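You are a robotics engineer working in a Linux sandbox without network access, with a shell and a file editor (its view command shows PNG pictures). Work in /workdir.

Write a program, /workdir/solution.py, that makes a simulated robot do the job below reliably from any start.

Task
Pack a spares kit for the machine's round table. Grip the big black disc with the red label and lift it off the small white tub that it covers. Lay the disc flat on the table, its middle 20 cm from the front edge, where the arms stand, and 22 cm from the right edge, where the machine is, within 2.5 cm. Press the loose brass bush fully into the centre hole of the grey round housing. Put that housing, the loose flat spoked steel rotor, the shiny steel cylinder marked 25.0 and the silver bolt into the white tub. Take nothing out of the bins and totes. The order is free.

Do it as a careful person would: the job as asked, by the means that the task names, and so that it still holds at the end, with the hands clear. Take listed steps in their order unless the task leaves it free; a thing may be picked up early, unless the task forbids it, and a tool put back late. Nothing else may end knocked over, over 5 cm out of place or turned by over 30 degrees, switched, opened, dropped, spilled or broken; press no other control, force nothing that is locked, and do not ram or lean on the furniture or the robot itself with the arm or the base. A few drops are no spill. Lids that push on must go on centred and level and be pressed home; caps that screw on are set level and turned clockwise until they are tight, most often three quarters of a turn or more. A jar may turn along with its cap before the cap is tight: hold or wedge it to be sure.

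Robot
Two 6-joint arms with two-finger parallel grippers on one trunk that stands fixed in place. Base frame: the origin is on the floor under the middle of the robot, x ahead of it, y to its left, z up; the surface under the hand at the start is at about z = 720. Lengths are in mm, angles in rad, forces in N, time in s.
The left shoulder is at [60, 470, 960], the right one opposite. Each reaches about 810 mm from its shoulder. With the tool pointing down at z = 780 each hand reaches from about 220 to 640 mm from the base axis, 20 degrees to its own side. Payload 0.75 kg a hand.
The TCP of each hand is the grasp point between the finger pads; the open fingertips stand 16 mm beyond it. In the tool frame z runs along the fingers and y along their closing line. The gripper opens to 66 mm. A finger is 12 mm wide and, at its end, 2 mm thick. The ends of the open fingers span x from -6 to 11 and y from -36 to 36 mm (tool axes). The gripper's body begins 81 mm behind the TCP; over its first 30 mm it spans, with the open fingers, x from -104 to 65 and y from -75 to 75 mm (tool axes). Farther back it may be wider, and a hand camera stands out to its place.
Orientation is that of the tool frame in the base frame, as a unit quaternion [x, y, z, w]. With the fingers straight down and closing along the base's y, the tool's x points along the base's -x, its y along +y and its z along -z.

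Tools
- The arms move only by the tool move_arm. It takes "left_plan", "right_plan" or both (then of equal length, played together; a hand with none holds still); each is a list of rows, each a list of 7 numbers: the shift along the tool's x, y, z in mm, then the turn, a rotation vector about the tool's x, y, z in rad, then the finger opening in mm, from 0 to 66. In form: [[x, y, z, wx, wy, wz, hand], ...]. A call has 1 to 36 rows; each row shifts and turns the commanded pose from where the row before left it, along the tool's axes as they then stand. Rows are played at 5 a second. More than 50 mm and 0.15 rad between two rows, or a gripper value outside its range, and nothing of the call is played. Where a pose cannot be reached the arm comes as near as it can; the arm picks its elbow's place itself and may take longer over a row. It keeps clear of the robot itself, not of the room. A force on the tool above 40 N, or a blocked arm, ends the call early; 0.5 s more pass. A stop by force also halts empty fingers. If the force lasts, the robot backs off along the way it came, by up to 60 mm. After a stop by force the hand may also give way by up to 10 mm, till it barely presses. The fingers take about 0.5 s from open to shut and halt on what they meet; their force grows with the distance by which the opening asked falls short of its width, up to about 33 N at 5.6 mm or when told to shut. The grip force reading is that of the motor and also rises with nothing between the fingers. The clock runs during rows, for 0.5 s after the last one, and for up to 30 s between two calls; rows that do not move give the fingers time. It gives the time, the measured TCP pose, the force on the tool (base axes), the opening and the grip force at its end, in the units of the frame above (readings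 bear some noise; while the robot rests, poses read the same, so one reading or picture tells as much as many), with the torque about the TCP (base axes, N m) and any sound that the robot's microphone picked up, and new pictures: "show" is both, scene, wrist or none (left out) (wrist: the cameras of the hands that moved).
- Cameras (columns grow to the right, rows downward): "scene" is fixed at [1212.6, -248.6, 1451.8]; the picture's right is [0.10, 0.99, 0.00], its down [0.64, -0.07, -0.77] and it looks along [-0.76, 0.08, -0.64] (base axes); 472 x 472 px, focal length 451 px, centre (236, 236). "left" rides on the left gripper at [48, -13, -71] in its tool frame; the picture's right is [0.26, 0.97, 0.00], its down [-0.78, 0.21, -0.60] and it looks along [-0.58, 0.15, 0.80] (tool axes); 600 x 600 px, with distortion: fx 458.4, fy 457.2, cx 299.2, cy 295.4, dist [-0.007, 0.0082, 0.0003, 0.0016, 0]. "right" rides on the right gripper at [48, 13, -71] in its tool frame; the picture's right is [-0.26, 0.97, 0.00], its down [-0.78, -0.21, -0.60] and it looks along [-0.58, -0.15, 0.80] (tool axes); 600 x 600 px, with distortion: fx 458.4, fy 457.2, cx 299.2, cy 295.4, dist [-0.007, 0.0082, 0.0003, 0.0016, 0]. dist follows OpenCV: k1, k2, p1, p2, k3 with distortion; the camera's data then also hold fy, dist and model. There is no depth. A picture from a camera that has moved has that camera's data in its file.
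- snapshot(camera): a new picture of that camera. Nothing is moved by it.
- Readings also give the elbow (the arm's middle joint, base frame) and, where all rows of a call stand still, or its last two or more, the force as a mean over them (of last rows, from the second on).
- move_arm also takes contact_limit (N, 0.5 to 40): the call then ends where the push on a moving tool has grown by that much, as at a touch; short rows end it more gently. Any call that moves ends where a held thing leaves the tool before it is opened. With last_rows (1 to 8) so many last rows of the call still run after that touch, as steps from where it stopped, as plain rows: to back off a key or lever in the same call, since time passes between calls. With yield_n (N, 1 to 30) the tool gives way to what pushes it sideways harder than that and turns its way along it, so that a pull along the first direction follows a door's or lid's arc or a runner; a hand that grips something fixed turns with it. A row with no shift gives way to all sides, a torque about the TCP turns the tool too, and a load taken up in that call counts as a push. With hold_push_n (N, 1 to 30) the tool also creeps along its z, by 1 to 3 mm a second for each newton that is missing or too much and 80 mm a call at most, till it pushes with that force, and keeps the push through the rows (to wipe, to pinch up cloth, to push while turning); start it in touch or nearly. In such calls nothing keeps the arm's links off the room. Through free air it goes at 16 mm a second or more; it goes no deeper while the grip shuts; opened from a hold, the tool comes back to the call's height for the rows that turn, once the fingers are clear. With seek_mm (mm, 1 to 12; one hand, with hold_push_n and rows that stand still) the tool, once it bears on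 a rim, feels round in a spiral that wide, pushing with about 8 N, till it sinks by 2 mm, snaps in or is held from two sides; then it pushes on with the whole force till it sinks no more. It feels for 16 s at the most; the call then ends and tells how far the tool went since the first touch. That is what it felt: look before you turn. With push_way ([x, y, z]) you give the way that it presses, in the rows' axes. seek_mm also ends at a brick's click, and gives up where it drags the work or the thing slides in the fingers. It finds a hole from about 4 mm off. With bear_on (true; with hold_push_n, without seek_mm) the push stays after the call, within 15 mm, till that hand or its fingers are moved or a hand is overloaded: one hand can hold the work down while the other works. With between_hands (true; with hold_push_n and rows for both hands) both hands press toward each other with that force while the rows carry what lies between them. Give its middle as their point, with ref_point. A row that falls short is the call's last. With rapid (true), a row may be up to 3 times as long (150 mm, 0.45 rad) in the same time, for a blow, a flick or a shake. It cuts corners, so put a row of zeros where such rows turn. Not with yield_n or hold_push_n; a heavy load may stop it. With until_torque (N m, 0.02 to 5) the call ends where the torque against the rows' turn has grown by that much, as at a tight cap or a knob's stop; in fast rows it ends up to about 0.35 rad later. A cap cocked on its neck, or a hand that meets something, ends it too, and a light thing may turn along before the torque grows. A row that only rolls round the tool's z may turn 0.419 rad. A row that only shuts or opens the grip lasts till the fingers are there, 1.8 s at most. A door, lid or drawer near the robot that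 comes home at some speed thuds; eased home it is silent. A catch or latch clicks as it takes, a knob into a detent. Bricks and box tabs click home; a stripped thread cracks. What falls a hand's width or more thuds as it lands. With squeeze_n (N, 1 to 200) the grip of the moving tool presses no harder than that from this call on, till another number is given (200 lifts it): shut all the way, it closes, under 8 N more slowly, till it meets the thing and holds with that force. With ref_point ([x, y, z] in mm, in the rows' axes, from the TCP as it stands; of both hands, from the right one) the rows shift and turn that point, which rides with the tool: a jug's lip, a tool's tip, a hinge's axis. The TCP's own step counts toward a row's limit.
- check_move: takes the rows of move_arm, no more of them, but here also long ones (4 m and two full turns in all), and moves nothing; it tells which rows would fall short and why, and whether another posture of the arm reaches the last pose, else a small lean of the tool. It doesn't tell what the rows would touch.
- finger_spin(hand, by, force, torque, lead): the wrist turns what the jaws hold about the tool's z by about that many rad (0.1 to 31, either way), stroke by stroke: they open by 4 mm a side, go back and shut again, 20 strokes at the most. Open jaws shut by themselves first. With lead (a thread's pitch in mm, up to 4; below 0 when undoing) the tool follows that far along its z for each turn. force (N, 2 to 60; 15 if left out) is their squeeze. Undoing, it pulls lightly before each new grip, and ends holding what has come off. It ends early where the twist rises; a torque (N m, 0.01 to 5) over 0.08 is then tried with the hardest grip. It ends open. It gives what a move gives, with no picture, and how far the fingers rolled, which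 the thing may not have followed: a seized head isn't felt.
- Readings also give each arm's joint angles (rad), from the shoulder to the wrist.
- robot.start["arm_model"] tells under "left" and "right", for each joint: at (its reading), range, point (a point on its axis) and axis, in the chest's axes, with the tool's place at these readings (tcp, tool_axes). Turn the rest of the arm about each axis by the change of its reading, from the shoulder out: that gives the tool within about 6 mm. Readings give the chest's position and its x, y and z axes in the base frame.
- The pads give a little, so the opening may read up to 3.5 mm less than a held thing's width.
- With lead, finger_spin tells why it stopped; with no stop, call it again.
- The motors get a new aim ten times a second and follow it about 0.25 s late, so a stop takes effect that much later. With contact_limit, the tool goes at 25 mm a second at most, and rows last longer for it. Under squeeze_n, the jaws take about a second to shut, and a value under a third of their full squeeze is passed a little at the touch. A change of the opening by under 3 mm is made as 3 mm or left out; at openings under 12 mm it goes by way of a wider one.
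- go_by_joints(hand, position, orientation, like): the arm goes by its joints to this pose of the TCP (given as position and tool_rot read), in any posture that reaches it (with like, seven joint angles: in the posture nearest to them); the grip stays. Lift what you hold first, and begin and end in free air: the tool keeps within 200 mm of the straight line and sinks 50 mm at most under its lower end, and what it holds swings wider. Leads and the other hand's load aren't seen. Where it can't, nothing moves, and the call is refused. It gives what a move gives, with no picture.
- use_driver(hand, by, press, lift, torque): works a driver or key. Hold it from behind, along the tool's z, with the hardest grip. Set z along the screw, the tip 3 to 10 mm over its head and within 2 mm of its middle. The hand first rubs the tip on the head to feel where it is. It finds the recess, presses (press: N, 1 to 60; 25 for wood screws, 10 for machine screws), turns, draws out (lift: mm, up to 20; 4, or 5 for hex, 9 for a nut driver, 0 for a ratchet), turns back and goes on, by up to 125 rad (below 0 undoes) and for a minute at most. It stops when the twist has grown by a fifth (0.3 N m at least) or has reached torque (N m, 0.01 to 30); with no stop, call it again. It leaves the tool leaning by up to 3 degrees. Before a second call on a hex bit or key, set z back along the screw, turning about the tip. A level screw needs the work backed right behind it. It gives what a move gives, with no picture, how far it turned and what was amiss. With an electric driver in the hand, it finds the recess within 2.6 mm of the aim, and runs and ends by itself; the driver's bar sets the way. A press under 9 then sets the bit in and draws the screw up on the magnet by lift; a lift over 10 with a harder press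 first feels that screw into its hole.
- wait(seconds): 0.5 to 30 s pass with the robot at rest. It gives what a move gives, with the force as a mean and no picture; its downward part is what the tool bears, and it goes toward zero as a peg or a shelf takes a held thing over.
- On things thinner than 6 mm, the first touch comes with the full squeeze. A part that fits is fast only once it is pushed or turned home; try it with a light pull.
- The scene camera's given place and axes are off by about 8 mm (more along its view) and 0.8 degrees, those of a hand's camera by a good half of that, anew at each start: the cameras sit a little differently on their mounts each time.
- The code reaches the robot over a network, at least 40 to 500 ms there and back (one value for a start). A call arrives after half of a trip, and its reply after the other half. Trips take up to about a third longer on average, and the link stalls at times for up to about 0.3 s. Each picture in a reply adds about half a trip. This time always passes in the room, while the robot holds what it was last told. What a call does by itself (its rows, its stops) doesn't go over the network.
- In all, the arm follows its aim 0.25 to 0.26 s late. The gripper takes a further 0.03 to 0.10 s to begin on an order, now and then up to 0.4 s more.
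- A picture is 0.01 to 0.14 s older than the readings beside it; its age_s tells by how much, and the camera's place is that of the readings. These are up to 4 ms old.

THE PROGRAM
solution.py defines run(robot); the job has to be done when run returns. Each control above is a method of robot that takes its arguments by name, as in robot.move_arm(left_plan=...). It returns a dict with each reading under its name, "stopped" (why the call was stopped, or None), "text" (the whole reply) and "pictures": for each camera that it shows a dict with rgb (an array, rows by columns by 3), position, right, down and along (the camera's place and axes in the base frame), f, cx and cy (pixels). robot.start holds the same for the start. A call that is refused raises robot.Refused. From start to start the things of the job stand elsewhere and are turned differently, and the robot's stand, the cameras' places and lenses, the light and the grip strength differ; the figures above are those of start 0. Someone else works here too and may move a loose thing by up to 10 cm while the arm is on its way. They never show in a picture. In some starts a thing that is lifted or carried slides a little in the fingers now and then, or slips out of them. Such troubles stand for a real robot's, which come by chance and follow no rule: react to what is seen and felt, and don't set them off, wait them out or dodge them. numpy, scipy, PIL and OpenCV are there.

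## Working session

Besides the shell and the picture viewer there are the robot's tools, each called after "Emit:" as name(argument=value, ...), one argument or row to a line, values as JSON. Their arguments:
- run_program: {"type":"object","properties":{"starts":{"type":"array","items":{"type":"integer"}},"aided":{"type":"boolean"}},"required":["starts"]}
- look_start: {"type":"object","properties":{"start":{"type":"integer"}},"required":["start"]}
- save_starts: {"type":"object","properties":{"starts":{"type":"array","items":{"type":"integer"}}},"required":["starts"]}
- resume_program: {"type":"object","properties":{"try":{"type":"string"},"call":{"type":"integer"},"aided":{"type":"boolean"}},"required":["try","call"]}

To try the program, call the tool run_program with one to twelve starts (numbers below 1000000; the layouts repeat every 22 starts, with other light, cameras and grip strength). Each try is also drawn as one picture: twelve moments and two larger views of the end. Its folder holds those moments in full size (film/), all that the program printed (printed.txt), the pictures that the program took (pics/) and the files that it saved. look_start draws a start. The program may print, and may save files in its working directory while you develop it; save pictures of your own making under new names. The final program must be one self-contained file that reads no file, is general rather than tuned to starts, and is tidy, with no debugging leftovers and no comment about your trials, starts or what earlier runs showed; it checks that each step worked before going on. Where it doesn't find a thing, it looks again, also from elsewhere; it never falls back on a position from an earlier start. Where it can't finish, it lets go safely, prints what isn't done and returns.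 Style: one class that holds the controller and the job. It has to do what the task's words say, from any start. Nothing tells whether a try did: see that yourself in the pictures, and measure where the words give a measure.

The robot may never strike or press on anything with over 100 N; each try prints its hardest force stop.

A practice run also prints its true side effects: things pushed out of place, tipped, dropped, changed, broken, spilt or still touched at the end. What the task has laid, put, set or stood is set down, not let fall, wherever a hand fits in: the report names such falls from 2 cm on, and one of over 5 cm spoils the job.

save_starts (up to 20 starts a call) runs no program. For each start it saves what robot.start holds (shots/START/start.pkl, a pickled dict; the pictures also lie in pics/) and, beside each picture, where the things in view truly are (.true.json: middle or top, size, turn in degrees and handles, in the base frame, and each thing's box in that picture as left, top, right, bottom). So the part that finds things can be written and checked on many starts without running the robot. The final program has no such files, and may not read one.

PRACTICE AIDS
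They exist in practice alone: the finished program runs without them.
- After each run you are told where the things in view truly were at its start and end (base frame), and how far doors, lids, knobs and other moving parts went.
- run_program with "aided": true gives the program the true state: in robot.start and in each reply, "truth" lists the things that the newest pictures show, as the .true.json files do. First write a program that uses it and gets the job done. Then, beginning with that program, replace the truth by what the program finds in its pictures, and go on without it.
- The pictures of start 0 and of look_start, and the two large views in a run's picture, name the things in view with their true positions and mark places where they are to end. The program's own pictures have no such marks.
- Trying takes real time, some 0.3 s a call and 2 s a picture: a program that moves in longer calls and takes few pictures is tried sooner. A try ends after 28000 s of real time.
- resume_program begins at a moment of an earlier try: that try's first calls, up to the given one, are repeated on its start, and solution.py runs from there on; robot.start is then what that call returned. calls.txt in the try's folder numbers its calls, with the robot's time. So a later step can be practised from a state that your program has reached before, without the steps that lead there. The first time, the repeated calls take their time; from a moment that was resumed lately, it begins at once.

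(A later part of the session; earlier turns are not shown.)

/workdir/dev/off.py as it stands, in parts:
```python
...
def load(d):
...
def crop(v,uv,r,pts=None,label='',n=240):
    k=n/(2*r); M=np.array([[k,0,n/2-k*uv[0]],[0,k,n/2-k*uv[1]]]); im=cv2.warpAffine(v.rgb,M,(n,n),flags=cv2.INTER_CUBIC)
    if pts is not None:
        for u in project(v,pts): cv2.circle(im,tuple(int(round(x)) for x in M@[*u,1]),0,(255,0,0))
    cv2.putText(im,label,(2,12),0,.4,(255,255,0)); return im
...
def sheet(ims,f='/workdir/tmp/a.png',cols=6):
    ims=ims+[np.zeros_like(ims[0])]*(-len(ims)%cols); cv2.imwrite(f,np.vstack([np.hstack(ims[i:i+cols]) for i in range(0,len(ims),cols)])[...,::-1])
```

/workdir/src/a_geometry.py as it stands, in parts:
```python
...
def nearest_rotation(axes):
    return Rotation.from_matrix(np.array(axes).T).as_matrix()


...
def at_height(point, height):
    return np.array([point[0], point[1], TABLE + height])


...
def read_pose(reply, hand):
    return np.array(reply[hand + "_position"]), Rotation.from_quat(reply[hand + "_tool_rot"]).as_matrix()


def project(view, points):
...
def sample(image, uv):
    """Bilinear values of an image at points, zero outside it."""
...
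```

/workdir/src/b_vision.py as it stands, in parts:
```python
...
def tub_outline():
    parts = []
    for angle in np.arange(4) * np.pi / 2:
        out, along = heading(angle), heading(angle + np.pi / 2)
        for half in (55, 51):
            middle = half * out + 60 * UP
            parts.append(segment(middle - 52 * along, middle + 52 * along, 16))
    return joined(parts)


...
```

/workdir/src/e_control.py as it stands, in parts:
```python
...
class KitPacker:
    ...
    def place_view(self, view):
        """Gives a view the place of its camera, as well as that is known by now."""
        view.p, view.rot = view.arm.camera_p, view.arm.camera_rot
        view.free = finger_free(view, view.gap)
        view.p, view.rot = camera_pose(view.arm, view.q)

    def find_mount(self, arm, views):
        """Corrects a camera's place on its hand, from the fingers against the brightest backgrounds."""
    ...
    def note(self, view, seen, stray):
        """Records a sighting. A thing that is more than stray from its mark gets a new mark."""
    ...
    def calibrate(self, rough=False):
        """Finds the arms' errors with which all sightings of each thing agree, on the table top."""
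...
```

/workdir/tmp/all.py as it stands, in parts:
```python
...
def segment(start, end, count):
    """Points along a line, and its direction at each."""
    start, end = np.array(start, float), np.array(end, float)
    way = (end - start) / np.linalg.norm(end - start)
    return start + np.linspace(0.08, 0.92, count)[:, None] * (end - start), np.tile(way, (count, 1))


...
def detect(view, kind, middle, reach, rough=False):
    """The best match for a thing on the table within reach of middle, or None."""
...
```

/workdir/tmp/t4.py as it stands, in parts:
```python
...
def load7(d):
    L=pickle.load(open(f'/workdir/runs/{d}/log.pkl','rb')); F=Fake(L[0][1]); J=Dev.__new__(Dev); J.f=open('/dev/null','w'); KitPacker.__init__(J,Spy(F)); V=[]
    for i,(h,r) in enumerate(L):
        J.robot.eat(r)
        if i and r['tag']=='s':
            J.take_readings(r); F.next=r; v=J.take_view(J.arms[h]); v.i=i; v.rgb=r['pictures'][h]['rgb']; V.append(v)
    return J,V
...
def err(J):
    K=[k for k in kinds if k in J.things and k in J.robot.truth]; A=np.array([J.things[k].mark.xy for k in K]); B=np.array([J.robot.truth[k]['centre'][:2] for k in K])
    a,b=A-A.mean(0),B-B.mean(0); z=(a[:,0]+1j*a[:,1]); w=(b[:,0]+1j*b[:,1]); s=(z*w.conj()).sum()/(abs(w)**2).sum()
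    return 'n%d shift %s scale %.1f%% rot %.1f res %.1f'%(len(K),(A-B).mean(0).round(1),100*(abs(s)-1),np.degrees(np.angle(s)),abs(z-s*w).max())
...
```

```bash
cd /workdir; cat dev/lib.py dev/off.py solution.py; cat tmp/mont.py; cat tmp/t7.py
```

```text
import glob,pickle
_src=''.join(open(f).read()+'\n' for f in sorted(glob.glob('/workdir/src/[a-z]_*.py')))
open('/workdir/tmp/all.py','w').write(_src)
exec(compile(_src,'/workdir/tmp/all.py','exec'))
np.set_printoptions(suppress=True,linewidth=220,precision=2)
NAME={'disc':'disc','housing':'tall housing','bush':'brass bush','cylinder':'setting master','rotor':'rotor','bolt':'bolt','tub':'weighing tub'}
class Spy:
    def __init__(s,r): s.r=r; s.start=r.start; s.Refused=r.Refused; s.log=[('start',{},r.start)]; s.truth={}; s.eat(r.start)
    def eat(s,rep):
        for t in rep.get('truth') or []:
            for k,n in NAME.items():
                if t['name']==n and 'centre' in t and t['centre'][0]<700: s.truth[k]=t
    def __getattr__(s,n):
        def f(**kw):
            rep=getattr(s.r,n)(**kw); s.log.append((n,kw,rep)); s.eat(rep); return rep
        return f
class Dev(KitPacker):
    def __init__(s,robot):
        s.f=open('out.txt','w'); super().__init__(Spy(robot))
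    def log(s,*a): print(f'[{len(s.robot.log)-1}]',*a,file=s.f,flush=True)
    def log_move(s,arm,goal,q,way):
        s.log('  mv',arm.hand[0],'t',s.reply['t'],'to',goal[0].round(0),'err',(arm.p-goal[0]).round(1),'way',way.round().astype(int),'eq',(1000*(arm.q-q)).round(1),'F',s.reply[arm.hand+'_contact_force'],'el %.2f'%q[2],'gap',arm.gap)
    def report(s):
        for k,t in s.things.items():
            tr=s.robot.truth.get(k)
            s.log('   ',k,t.base,'mark',t.mark.xy if t.mark else None,'truth err',(t.base[:2]-tr['centre'][:2]) if tr else None,'fit %.2f'%t.fit)
        for h,a in s.arms.items(): s.log('   ',h,np.degrees(a.errors[:6]),a.errors[6:9],np.degrees(a.errors[9:]))
    def save(s): pickle.dump(s.robot.log,open('log.pkl','wb'))
import sys; sys.path.insert(0,'/workdir/dev')
from lib import *
class Fake:
    Refused=Exception
    def __init__(s,start): s.start=start
    def snapshot(s,camera): return s.next
def load(d):
    L=pickle.load(open(f'/workdir/runs/{d}/log.pkl','rb')); F=Fake(L[0][2]); J=Dev.__new__(Dev); J.f=sys.stdout; KitPacker.__init__(J,Spy(F)); V=[]
    for i,(n,kw,r) in enumerate(L):
        J.robot.eat(r)
        if n=='snapshot':
            if kw['camera']!='scene':
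                F.next=r; v=J.take_view(J.arms[kw['camera']]); v.i=i; v.rgb=r['pictures'][kw['camera']]['rgb']; v.truth=dict(J.robot.truth); V.append(v)
        else: J.take_readings(r)
    return J,V,L
def crop(v,uv,r,pts=None,label='',n=240):
    k=n/(2*r); M=np.array([[k,0,n/2-k*uv[0]],[0,k,n/2-k*uv[1]]]); im=cv2.warpAffine(v.rgb,M,(n,n),flags=cv2.INTER_CUBIC)
    if pts is not None:
        for u in project(v,pts): cv2.circle(im,tuple(int(round(x)) for x in M@[*u,1]),0,(255,0,0))
    cv2.putText(im,label,(2,12),0,.4,(255,255,0)); return im
def show(v,s,label='',n=240):
    pts=outline(s.kind,s.base,s.yaw,v.p)[0] if s.kind!='bolt' else s.base+7*UP+np.array([[x,y,0] for x in range(-29,30,2) for y in ((-9,9) if x<-21 else (-5,5))])@turn(s.yaw*UP).T
    return crop(v,project(v,s.base+SHAPES[s.kind].top*.7*UP),(SHAPES[s.kind].radius*1.25+6)*s.scale,pts,label+' %.2f'%s.fit,n)
def sheet(ims,f='/workdir/tmp/a.png',cols=6):
    ims=ims+[np.zeros_like(ims[0])]*(-len(ims)%cols); cv2.imwrite(f,np.vstack([np.hstack(ims[i:i+cols]) for i in range(0,len(ims),cols)])[...,::-1])
import sys; sys.path.insert(0,'/workdir/dev')
from lib import *
def run(robot):
    J=Dev(robot)
    try: go(J)
    finally: J.save()
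def go(J):
    L,R=J.arms['left'],J.arms['right']
    def cam(arm,c,yaw,lean):
        rot=tool_down(np.radians(yaw),np.radians(lean))
        try: J.move(arm,(np.array(c)-rot@arm.camera_p,rot)); return J.take_view(arm)
        except Setback as e: J.log(e)
    for a in (L,R): J.regain_command(a)
    J.move(L,(np.array([280,380,1000.]),tool_down(-0.2)))
    V=[cam(R,[320,-430,1120],0,-25),cam(R,[280,-220,1120],10,-20),cam(R,[300,-120,1060],50,-10),cam(R,[480,-300,1040],110,-10),cam(R,[500,-370,930],155,25),cam(R,[420,-370,1000],60,0)]
    J.move(R,(np.array([280,-380,1000.]),tool_down(0.2)))
    V+=[cam(L,[280,80,1100],-30,-15),cam(L,[300,120,1020],10,0),cam(L,[420,300,1060],-90,-10),cam(L,[290,300,1120],-10,-20)]
    if abs(J.robot.truth['disc']['centre'][0]-522)>1: return
    def chk(p,rot):
        p0,r0=R.command; m=np.array([400,-250,900.]); rows=[[*((m-p0)@r0),*turn_vector(r0.T@rot),66],[*((np.array([400,-250,p[2]])-m)@rot),0,0,0,66],[*((p-[400,-250,p[2]])@rot),0,0,0,66]]
        return J.robot.r.check_move(right_plan=[[float(x) for x in r] for r in rows])
    J.log(chk(np.array([400,-250,740.]),tool_down(0))); J.log(chk(np.array([200,-250,740.]),tool_down(0)))
    for z in (700,740,800,850,900):
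      for yaw,lean in ((0,0),(90,0),(45,0),(0,-25)):
        r=chk(np.array([100,-250.,z]),tool_down(np.radians(yaw),np.radians(lean))); J.log(z,yaw,lean,r['text'][:200])
import sys
from PIL import Image, ImageDraw
def mont(files,out,cols=4,size=450):
    n=len(files); rows=(n+cols-1)//cols
    W=Image.new('RGB',(size*cols,size*rows))
    for i,f in enumerate(files):
        im=Image.open(f).convert('RGB').resize((size,size),Image.LANCZOS) ; ImageDraw.Draw(im).text((3,3),f.split('/')[-1][:-4],fill=(255,255,0))
        W.paste(im,(size*(i%cols),size*(i//cols)))
    W.save(out)
if __name__=='__main__':
    mont(sys.argv[4:],sys.argv[1],int(sys.argv[2]),int(sys.argv[3]))
import sys; sys.path.insert(0,'/workdir/dev'); sys.path.insert(0,'/workdir/tmp')
from t4 import *
def one(d):
    J,V=load7(d)
    for a in J.arms.values(): J.find_mount(a,[v for v in V if v.arm is a])
    for it in range(2):
        for v in V:
            J.place_view(v); v.sightings.clear()
            for k in kinds:
                if it and k not in J.things: continue
                s=detect(v,k,np.array([450,0,720.]),400,it==0) if it==0 else detect(v,k,at_height(J.things[k].mark.xy,0),30,False)
                if s: J.note(v,s,90 if it==0 else 30)
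        J.calibrate(it==0)
        for t in J.things.values(): t.base=at_height(t.mark.xy,0)
    X,Y=np.mgrid[150:900:2.5,-720:620:2.5]; pts=np.stack([X,Y,0*X+720],-1); S=[]
    for v in V:
        J.place_view(v); uv=project(v,pts); ok=(sample(v.free,uv)>.9)&((pts-v.p)@v.rot[:,2]>50)&((v.p[2]-720)/np.linalg.norm(pts-v.p,axis=2)>.45)
        S.append(np.where(ok[...,None],sample(v.colour,uv),np.nan))
    S=np.array(S); pickle.dump((S,J.things),open(f'/workdir/tmp/map_{d}.pkl','wb'))
    im=np.nan_to_num(np.nanmax(S,0)*200,nan=-1); out=np.clip(im,0,255).astype(np.uint8); out[im[...,0]<0]=(0,120,0); return out
with Pool(2) as P: O=P.map(one,['007_start0','007_start1','007_start2','007_start8','007_start13','007_start17'])
sheet(O,cols=3)
```

```bash
cd /workdir; ls runs | tail -30; ls runs/012_start2 runs/012_start2/pics; cat tmp/t4.py; cat shots/2/pics/*scene.true.json | head -c 3000
```

```text
003_start2
004_start0
005_start0
006_start0
007_start0
007_start1
007_start13
007_start17
007_start2
007_start8
008_start0
009_start0
010_start0
010_start1
010_start2
011_start0
012_start0
012_start15
012_start2
runs/012_start2:
calls.txt
film
film.png
log.pkl
out.txt
pics
printed.txt
solution.py

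runs/012_start2/pics:
000_left.json
000_left.png
000_right.json
000_right.png
000_scene.json
000_scene.png
006_right.json
006_right.png
009_right.json
009_right.png
012_right.json
012_right.png
014_right.json
014_right.png
017_right.json
017_right.png
020_right.json
020_right.png
024_left.json
024_left.png
026_left.json
026_left.png
029_left.json
029_left.png
032_left.json
032_left.png
import sys; sys.path.insert(0,'/workdir/dev')
from off import *
import lib
from multiprocessing import Pool
cv2.setNumThreads(1)
def load7(d):
    L=pickle.load(open(f'/workdir/runs/{d}/log.pkl','rb')); F=Fake(L[0][1]); J=Dev.__new__(Dev); J.f=open('/dev/null','w'); KitPacker.__init__(J,Spy(F)); V=[]
    for i,(h,r) in enumerate(L):
        J.robot.eat(r)
        if i and r['tag']=='s':
            J.take_readings(r); F.next=r; v=J.take_view(J.arms[h]); v.i=i; v.rgb=r['pictures'][h]['rgb']; V.append(v)
    return J,V
kinds=['disc','housing','bush','cylinder','rotor']
def err(J):
    K=[k for k in kinds if k in J.things and k in J.robot.truth]; A=np.array([J.things[k].mark.xy for k in K]); B=np.array([J.robot.truth[k]['centre'][:2] for k in K])
    a,b=A-A.mean(0),B-B.mean(0); z=(a[:,0]+1j*a[:,1]); w=(b[:,0]+1j*b[:,1]); s=(z*w.conj()).sum()/(abs(w)**2).sum()
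    return 'n%d shift %s scale %.1f%% rot %.1f res %.1f'%(len(K),(A-B).mean(0).round(1),100*(abs(s)-1),np.degrees(np.angle(s)),abs(z-s*w).max())
def one(d):
    J,V=load7(d) if d[:3]=='007' else load(d)[:2]; J.f=open('/dev/null','w'); out=[]; rows=[]
    V=V[:7]; J.shots=J.shots[:7]
    for a in J.arms.values(): J.find_mount(a,[v for v in V if v.arm is a])
    for it in range(3):
        for v in V:
            J.place_view(v); v.sightings.clear()
            for k in kinds:
                if it and k not in J.things: continue
                s=detect(v,k,np.array([450,0,720.]),400,it==0) if it==0 else detect(v,k,at_height(J.things[k].mark.xy,0),30,False)
                if s: z=s.base[2]; J.note(v,s,90 if it==0 else 30); rows.append((it,k,s,v.sightings[k],v.arm.hand,v.i))
        J.calibrate(it==0)
        for t in J.things.values(): t.base=at_height(t.mark.xy,0)
        out.append(f'{d} it{it} '+err(J))
    R=[]
    for it,k,s,sg,h,i in rows:
        if it==2:
            v=[v for v in V if v.i==i][0]; J.place_view(v); ray=sg.sight.copy(); n=np.linalg.norm(ray); ray/=n; m=sg.miss
            R.append((k,n,s.scale,-(m@ray)/n*SHAPES[k].radius*s.scale,np.linalg.norm(m-(m@ray)*ray)*s.scale,s.in_view,s.fit))
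    return out,R
if __name__=='__main__':
    with Pool(2) as P: O=P.map(one,['007_start0','007_start1','007_start2','007_start8','007_start13','007_start17','008_start0','009_start0'])
    for o,_ in O: print('\n'.join(o))
    R=sum([r for _,r in O],[])
    for k in kinds:
        A=np.array([r[1:] for r in R if r[0]==k]); print(k,len(A),'range err px: med %.2f mad %.2f max %.2f'%(np.median(A[:,2]),1.48*np.median(abs(A[:,2]-np.median(A[:,2]))),abs(A[:,2]).max()),'lat px med %.2f max %.2f'%(np.median(A[:,3]),A[:,3].max()))
{"time_s": 0.0, "things": [{"name": "disc", "centre": [522.0, 0.0, 773.0], "size": [180.0, 180.0, 56.0], "yaw": -90.0, "tilt": 0, "foot_top_z": [745.0, 801.0], "handles": [[522.0, 0.0, 796.0]], "box": [107, 261, 208, 357]}, {"name": "stores table", "top": [320.0, -50.0, 720.0], "size": [800.0, 360.0], "yaw": -90.0}, {"name": "tall housing", "centre": [324.0, 77.0, 735.0], "size": [48.0, 48.0, 30.0], "yaw": -18.0, "tilt": 0, "foot_top_z": [720.0, 750.0], "box": [250, 267, 274, 293]}, {"name": "rotor", "centre": [323.0, 299.0, 726.0], "size": [54.0, 54.0, 12.0], "yaw": 15.0, "tilt": 0, "foot_top_z": [720.0, 732.0], "box": [335, 340, 365, 369]}, {"name": "weighing tub", "centre": [522.0, 0.0, 750.0], "size": [110.0, 110.0, 60.0], "yaw": -90.0, "tilt": 0, "foot_top_z": [720.0, 780.0], "box": [130, 280, 185, 327]}, {"name": "setting master", "centre": [495.0, 266.0, 732.0], "size": [48.0, 48.0, 25.0], "yaw": 134.0, "tilt": 0, "foot_top_z": [720.0, 745.0], "box": [259, 389, 288, 422]}, {"name": "bolt", "centre": [402.0, 32.0, 729.0], "size": [58.0, 20.0, 17.0], "yaw": -117.0, "tilt": 0, "foot_top_z": [720.0, 737.0], "box": [212, 278, 227, 305]}, {"name": "brass bush", "centre": [412.0, 160.0, 726.0], "size": [21.0, 21.0, 13.0], "yaw": -90.0, "tilt": 0, "foot_top_z":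 [720.0, 733.0], "box": [256, 329, 267, 341]}, {"name": "rotor", "centre": [718.0, -90.0, 730.0], "size": [54.0, 54.0, 12.0], "yaw": -65.0, "tilt": 0, "foot_top_z": [724.0, 736.0], "box": [29, 339, 59, 364]}, {"name": "parts scale tare button", "centre": [376.0, 425.0, 739.0], "handles": [[376.0, 425.0, 741.0]], "moves": "slides", "axis": [0.0, 0.0, -1.0], "now": -0.0, "shut_open": [0.0, 2.0], "box": [388, 416, 399, 428]}, {"name": "bin", "centre": [750.0, -90.0, 800.0], "size": [200.0, 150.0, 160.0], "yaw": -90.0, "tilt": 0, "foot_top_z": [720.0, 880.0], "box": [0, 258, 79, 398]}, {"name": "rotor", "centre": [718.0, -150.0, 730.0], "size": [54.0, 54.0, 12.0], "yaw": -40.0, "tilt": 0, "foot_top_z": [724.0, 736.0], "box": [12, 318, 43, 346]}]}
```

```bash
cd /workdir; python3 tmp/mont.py tmp/a.png 3 600 runs/012_start2/pics/006_right.png runs/012_start2/pics/014_right.png runs/012_start2/pics/017_right.png runs/012_start2/pics/000_scene.png runs/012_start2/pics/029_left.png runs/012_start2/pics/020_right.png
```

```text
(no output)
```

View /workdir/tmp/a.png

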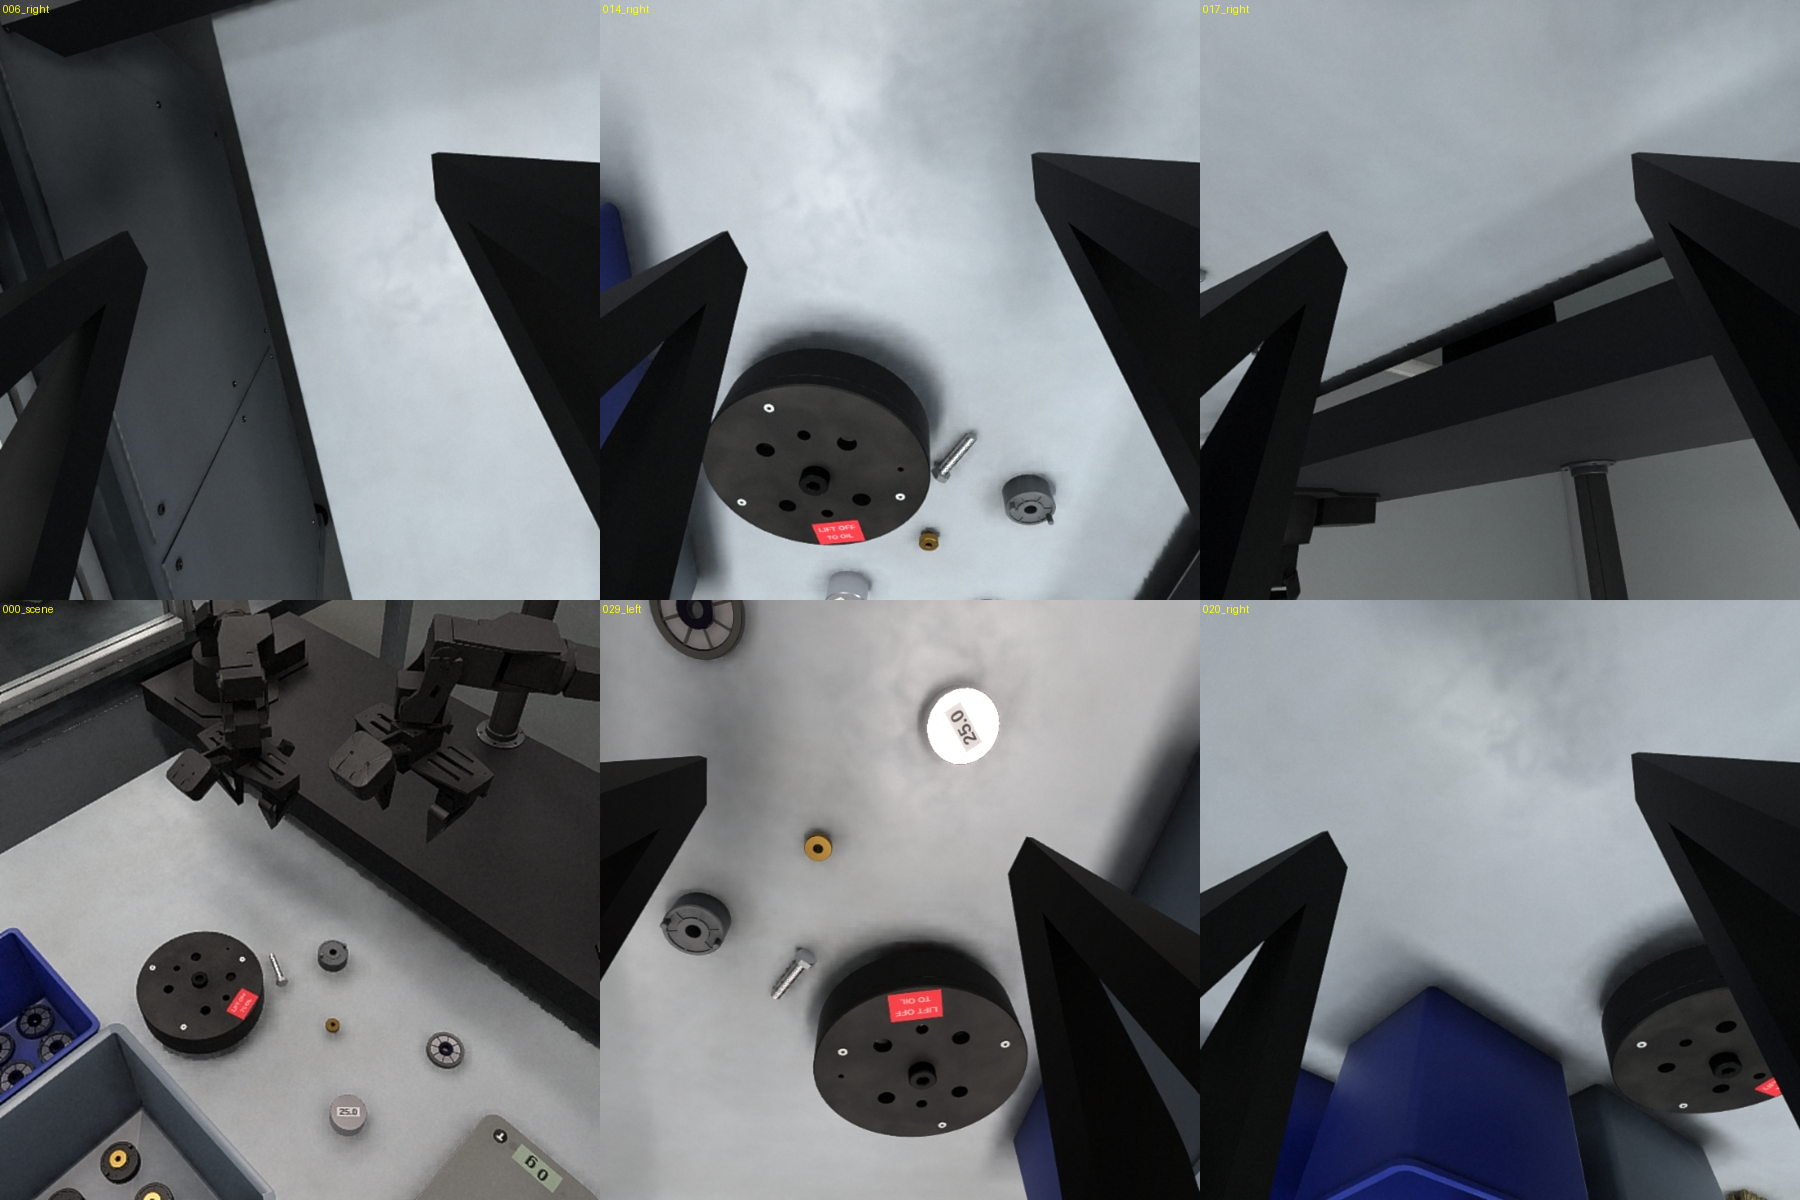

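```bash
cd /workdir; sed -i 's/for half in (55, 51):/for half in (58.7, 52.8):/; s/middle - 52 \* along, middle + 52 \* along/middle - 48 * along, middle + 48 * along/' src/b_vision.py
cat > tmp/t8.py <<'E'
import sys; sys.path.insert(0,'/workdir/dev'); sys.path.insert(0,'/workdir/tmp')
from t4 import *
def cal(d):
    J,V=load7(d) if d[:3]=='007' else load(d)[:2]; J.f=open('/dev/null','w')
    for a in J.arms.values(): J.find_mount(a,[v for v in V if v.arm is a])
    for it in range(2):
        for v in V:
            J.place_view(v); v.sightings.clear()
            for k in kinds:
                if it and k not in J.things: continue
                s=detect(v,k,np.array([450,0,720.]),400,it==0) if it==0 else detect(v,k,at_height(J.things[k].mark.xy,0),30,False)
                if s: J.note(v,s,90 if it==0 else 30)
        J.calibrate(it==0)
        for t in J.things.values(): t.base=at_height(t.mark.xy,0)
    for v in V: J.place_view(v)
    return J,V
def one(d):
    J,V=cal(d); print(d,err(J))
    X,Y=np.mgrid[40:440:1.,-700:0:1.]; pts=np.stack([X,Y,0*X+720],-1); O=[]
    for v in (V[0],V[4]):
        uv=project(v,pts); ok=(sample(v.free,uv)>.9)&((pts-v.p)@v.rot[:,2]>50)
        im=np.clip(np.sqrt(sample(v.colour,uv))*220,0,255).astype(np.uint8); im[~ok]=(0,100,0)
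        for x in (120,170,220,270,320): im[x-40,::6]=(255,0,0)
        for y in (-500,-550,-600): im[::6,y+700]=(255,0,0)
        O.append(im)
    return O
if __name__=='__main__':
    with Pool(2) as P: O=P.map(one,['012_start2','012_start15','012_start0'])
    sheet(sum(O,[]),cols=2)
E
python3 tmp/t8.py
```

```text
012_start15 n5 shift [0.2 5.2] scale 1.1% rot 1.1 res 0.8
012_start0 n5 shift [-5.8  6. ] scale 1.1% rot 1.2 res 1.3
012_start2 n5 shift [ 9.6 -1.3] scale 0.9% rot -0.5 res 0.2
```

View /workdir/tmp/a.png

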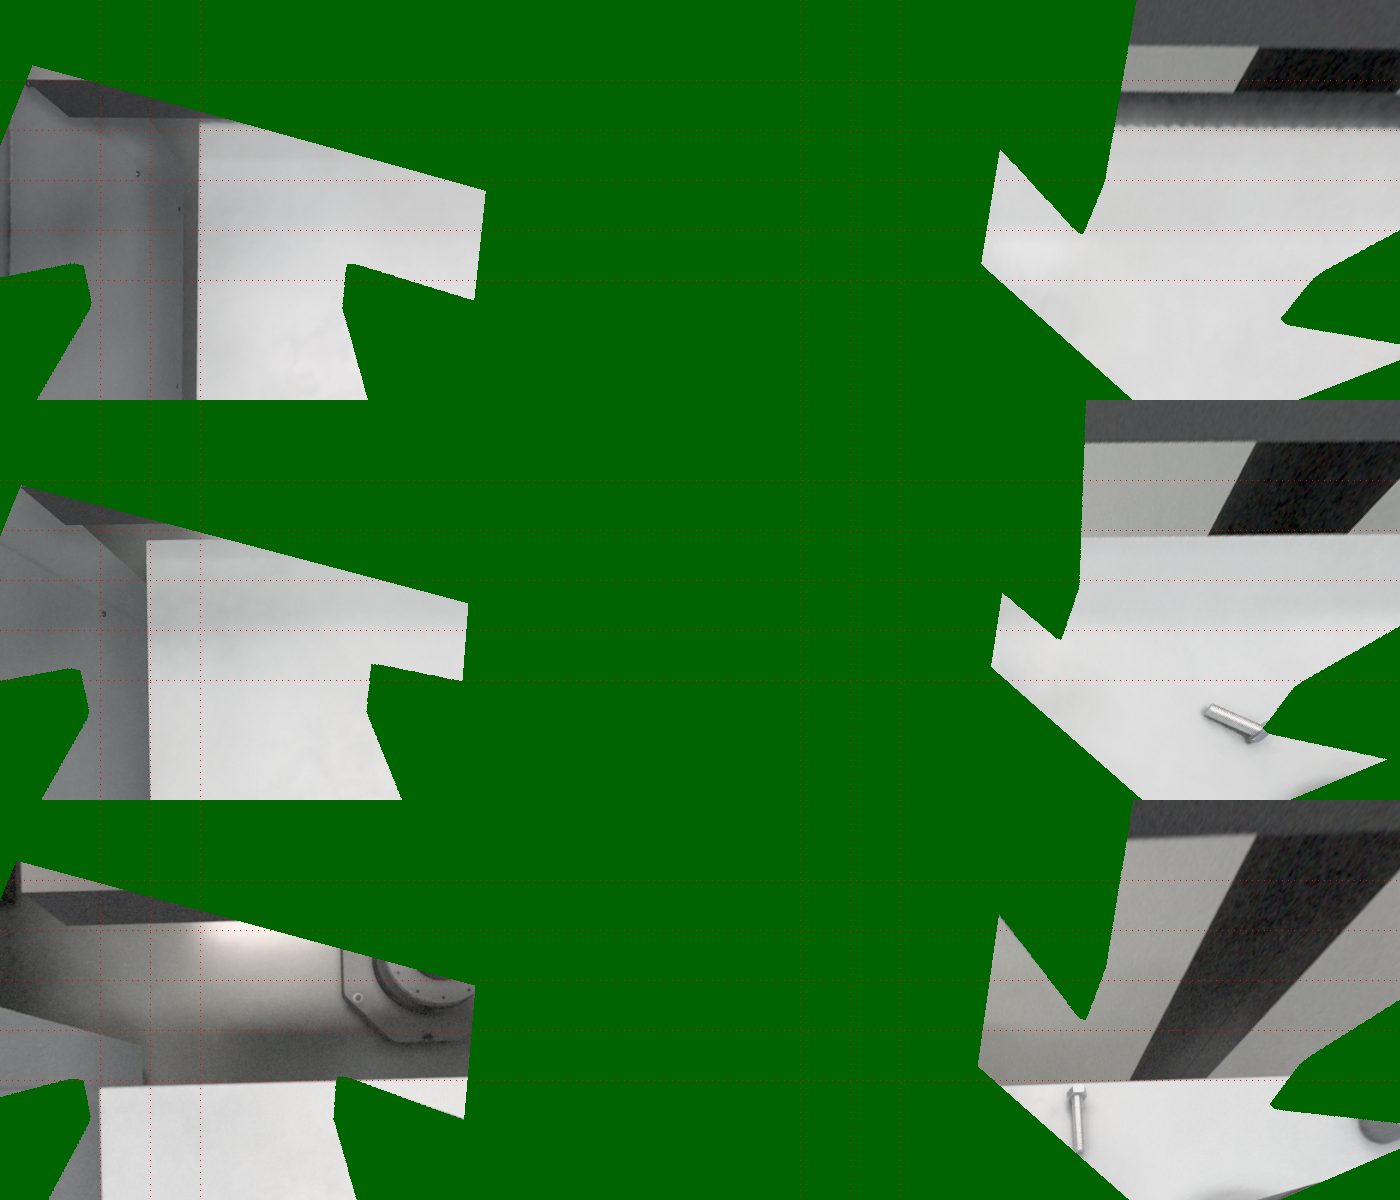

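```bash
cd /workdir; cat > tmp/t9.py <<'E'
import sys; sys.path.insert(0,'/workdir/dev'); sys.path.insert(0,'/workdir/tmp')
from t8 import *
for d in ['012_start2','012_start15']:
    J,V=cal(d); v=V[4]
    X,Y=np.mgrid[60:200:2.,-260:-20:4.]; pts=np.stack([X,Y,0*X+720],-1); uv=project(v,pts)
    g=sample(v.smooth,uv).mean(2); 
    print(d); print(np.c_[X[:,0],g[:,::10]*100, np.median(abs(np.gradient(g,axis=0)),1)*100].round().astype(int)[10:60])
E
python3 tmp/t9.py | paste - - 
```

```text
012_start2	[[ 80  42  42  41  41  41  41   1]
 [ 82  44  43  43  42  41  41   2]	 [ 84  50  50  48  42  39  39   4]
 [ 86  59  58  57  39  36  37   5]	 [ 88  67  66  65  34  31  33   5]
 [ 90  70  69  69  30  28  29   3]	 [ 92  70  70  70  28  26  25   1]
 [ 94  70  70  70  27  25  24   0]	 [ 96  70  70  69  26  24  23   0]
 [ 98  70  70  69  26  24  24   0]	 [100  70  70  70  26  23  24   0]
 [102  70  70  70  26  23  23   0]	 [104  70  70  70  25  23  23   0]
 [106  70  71  70  25  24  24   0]	 [108  71  71  70  25  25  24   0]
 [110  71  70  70  24  24  24   0]	 [112  71  71  70  25  23  24   0]
 [114  71  71  70  25  23  24   0]	 [116  71  71  70  25  24  24   0]
 [118  71  71  70  25  24  24   0]	 [120  71  71  70  25  23  24   0]
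 [122  71  71  70  25  24  24   0]	 [124  71  71  70  25  24  23   0]
 [126  70  71  70  24  24  23   1]	 [128  68  69  69  25  25  24   2]
 [130  60  61  62  27  26  27   3]	 [132  47  48  50  30  29  29   3]
 [134  38  38  39  32  32  32   3]	 [136  37  34  35  33  34  34   1]
 [138  38  35  35  34  35  35   1]	 [140  39  37  36  35  36  35   1]
 [142  40  38  38  36  36  36   1]	 [144  42  40  40  38  38  38   1]
 [146  45  41  41  40  39  39   1]	 [148  47  43  43  41  40  40   1]
 [150  48  44  44  41  41  41   1]	 [152  50  45  45  43  42  42   1]
 [154  51  46  46  44  43  44   1]	 [156  53  48  46  46  44  45   2]
 [158  55  50  48  49  47  47   2]	 [160  58  51  51  52  50  49   3]
 [162  61  53  54  56  53  51   4]	 [164  66  59  58  61  59  54   7]
 [166  75  69  67  68  69  59  10]	 [168  84  82  79  79  78  67  10]
 [170  90  91  88  87  85  80   6]	 [172  93  93  91  91  90  88   3]
 [174  94  94  93  93  92  92   2]	 [176  95  95  94  94  94  93   1]
 [178  95  95  95  95  95  94   1]]	012_start15
[[ 80  47  50  51  41  36  36   5]	 [ 82  58  62  63  36  31  30   5]
 [ 84  71  73  72  31  27  26   4]	 [ 86  77  77  76  29  25  25   2]
 [ 88  78  77  76  29  26  24   0]	 [ 90  78  77  76  29  26  24   0]
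 [ 92  78  77  76  29  25  23   0]	 [ 94  78  77  76  29  25  24   0]
 [ 96  78  77  76  28  25  24   0]	 [ 98  78  77  76  27  25  25   0]
 [100  78  77  76  27  25  25   0]	 [102  78  77  76  27  25  25   0]
 [104  78  77  76  27  25  24   0]	 [106  78  77  76  27  25  24   0]
 [108  78  77  76  27  25  24   0]	 [110  78  77  76  27  24  24   0]
 [112  78  78  76  27  24  25   0]	 [114  78  78  76  27  24  26   0]
 [116  78  78  76  27  24  25   0]	 [118  78  78  76  27  25  24   0]
 [120  79  78  76  26  24  23   0]	 [122  79  78  77  26  23  24   0]
 [124  78  78  76  27  23  25   0]	 [126  78  78  76  26  24  25   0]
 [128  78  77  76  26  24  25   0]	 [130  78  77  76  26  25  25   0]
 [132  78  78  76  26  25  24   0]	 [134  78  78  76  26  25  24   0]
 [136  78  78  76  26  24  23   0]	 [138  78  77  76  25  24  23   0]
 [140  78  77  76  25  25  24   0]	 [142  78  77  76  24  24  25   0]
 [144  78  77  76  24  24  25   0]	 [146  78  76  76  25  25  26   0]
 [148  78  76  70  26  25  26   0]	 [150  78  76  56  26  25  26   0]
 [152  78  77  40  26  25  26   0]	 [154  78  77  31  26  25  25   0]
 [156  78  77  30  26  25  25   0]	 [158  79  77  30  25  25  25   0]
 [160  78  77  29  25  26  25   0]	 [162  78  77  29  25  25  25   0]
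 [164  78  77  28  26  26  26   0]	 [166  78  77  29  26  25  26   0]
 [168  78  77  29  25  24  27   0]	 [170  78  77  28  25  24  28   2]
 [172  78  77  29  30  32  39   9]	 [174  78  78  43  49  53  61  21]
 [176  84  85  71  77  79  82  16]	 [178  91  92  92  91  93  91   5]]
```

```bash
cd /workdir; cat > tmp/t10.py <<'E'
import sys; sys.path.insert(0,'/workdir/dev')
from off import *
ims=[]
for s in (0,2,5,9):
    st=pickle.load(open(f'shots/{s}/start.pkl','rb')); pic=st['pictures']['scene']
    v=Record(rgb=np.clip(pic['rgb']*2.2,0,255).astype(np.uint8),p=np.array(pic['position']),rot=nearest_rotation([pic['right'],pic['down'],pic['along']]),f=np.array([pic['f']]*2),centre=np.array([pic['cx'],pic['cy']]),dist=np.zeros(5))
    for h in HANDS:
        p,rot=read_pose(st,h)
        pts=np.vstack([segment([x,y,-81],[x2,y2,-81],30)[0] for x,y,x2,y2 in ((-104,-75,-104,75),(65,-75,65,75),(-104,-75,65,-75),(-104,75,65,75))]+[segment([0,0,17],[0,0,-200],40)[0]])@rot.T+p
        ims.append(crop(v,project(v,p-rot[:,2]*90),85,pts,f'{s} {h} {v.p.round()}',450))
sheet(ims,cols=4)
E
python3 tmp/t10.py
```

```text
(no output)
```

View /workdir/tmp/a.png

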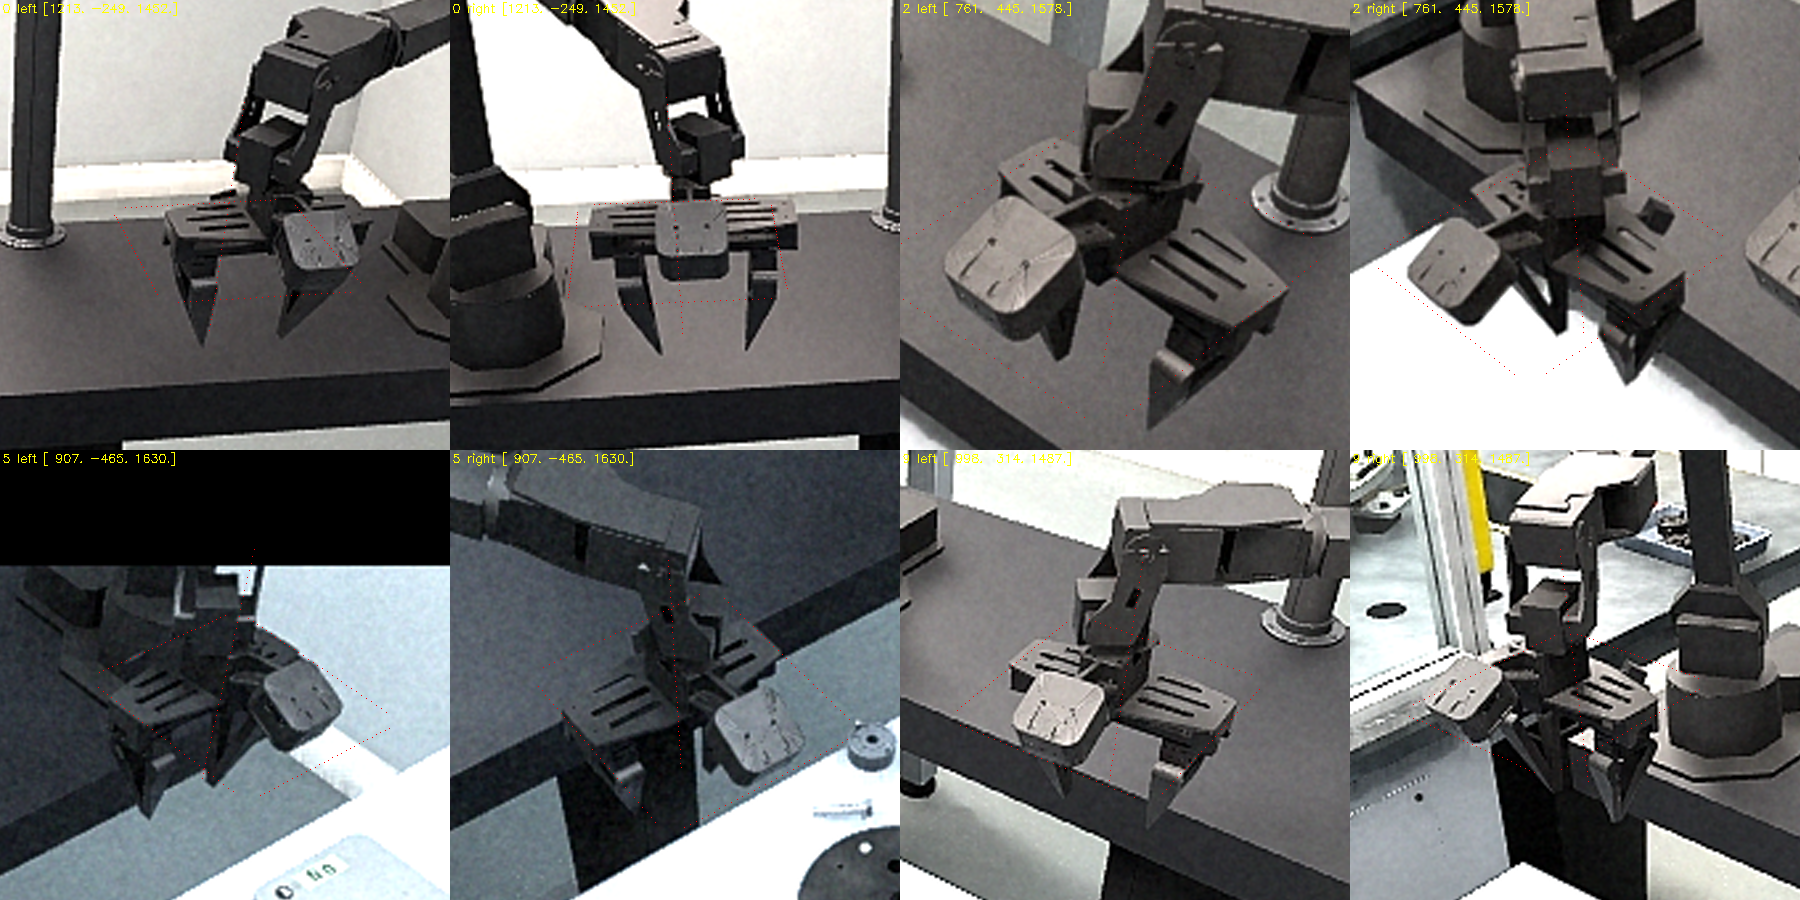

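```bash
cd /workdir; cat > tmp/t11.py <<'E'
import sys; sys.path.insert(0,'/workdir/dev'); sys.path.insert(0,'/workdir/tmp')
from t8 import *
def one(d):
    J,V=cal(d); V=[v for k,v in enumerate(V) if k!=5]
    X,Y=np.mgrid[100:950:2.5,-720:720:2.5]; pts=np.stack([X,Y,0*X+720],-1); S=[]
    for v in V:
        uv=project(v,pts); ok=(sample(v.free,uv)>.9)&((pts-v.p)@v.rot[:,2]>50)&((v.p[2]-720)/np.linalg.norm(pts-v.p,axis=2)>.45)
        S.append(np.where(ok,sample(v.grey,uv),np.nan))
    S=np.array(S); O=[]
    for f in (np.nanmax,np.nanmedian):
        im=np.nan_to_num(f(S,0)*200,nan=-1); out=np.repeat(np.clip(im,0,255).astype(np.uint8)[...,None],3,2); out[(im<160),0]+=60; out[im<0]=(0,120,0); O.append(out)
    return O
import warnings; warnings.simplefilter('ignore')
with Pool(2) as P: O=P.map(one,['012_start2','012_start15','012_start0'])
sheet(sum(O,[]),cols=2)
E
python3 tmp/t11.py
```

```text
(no output)
```

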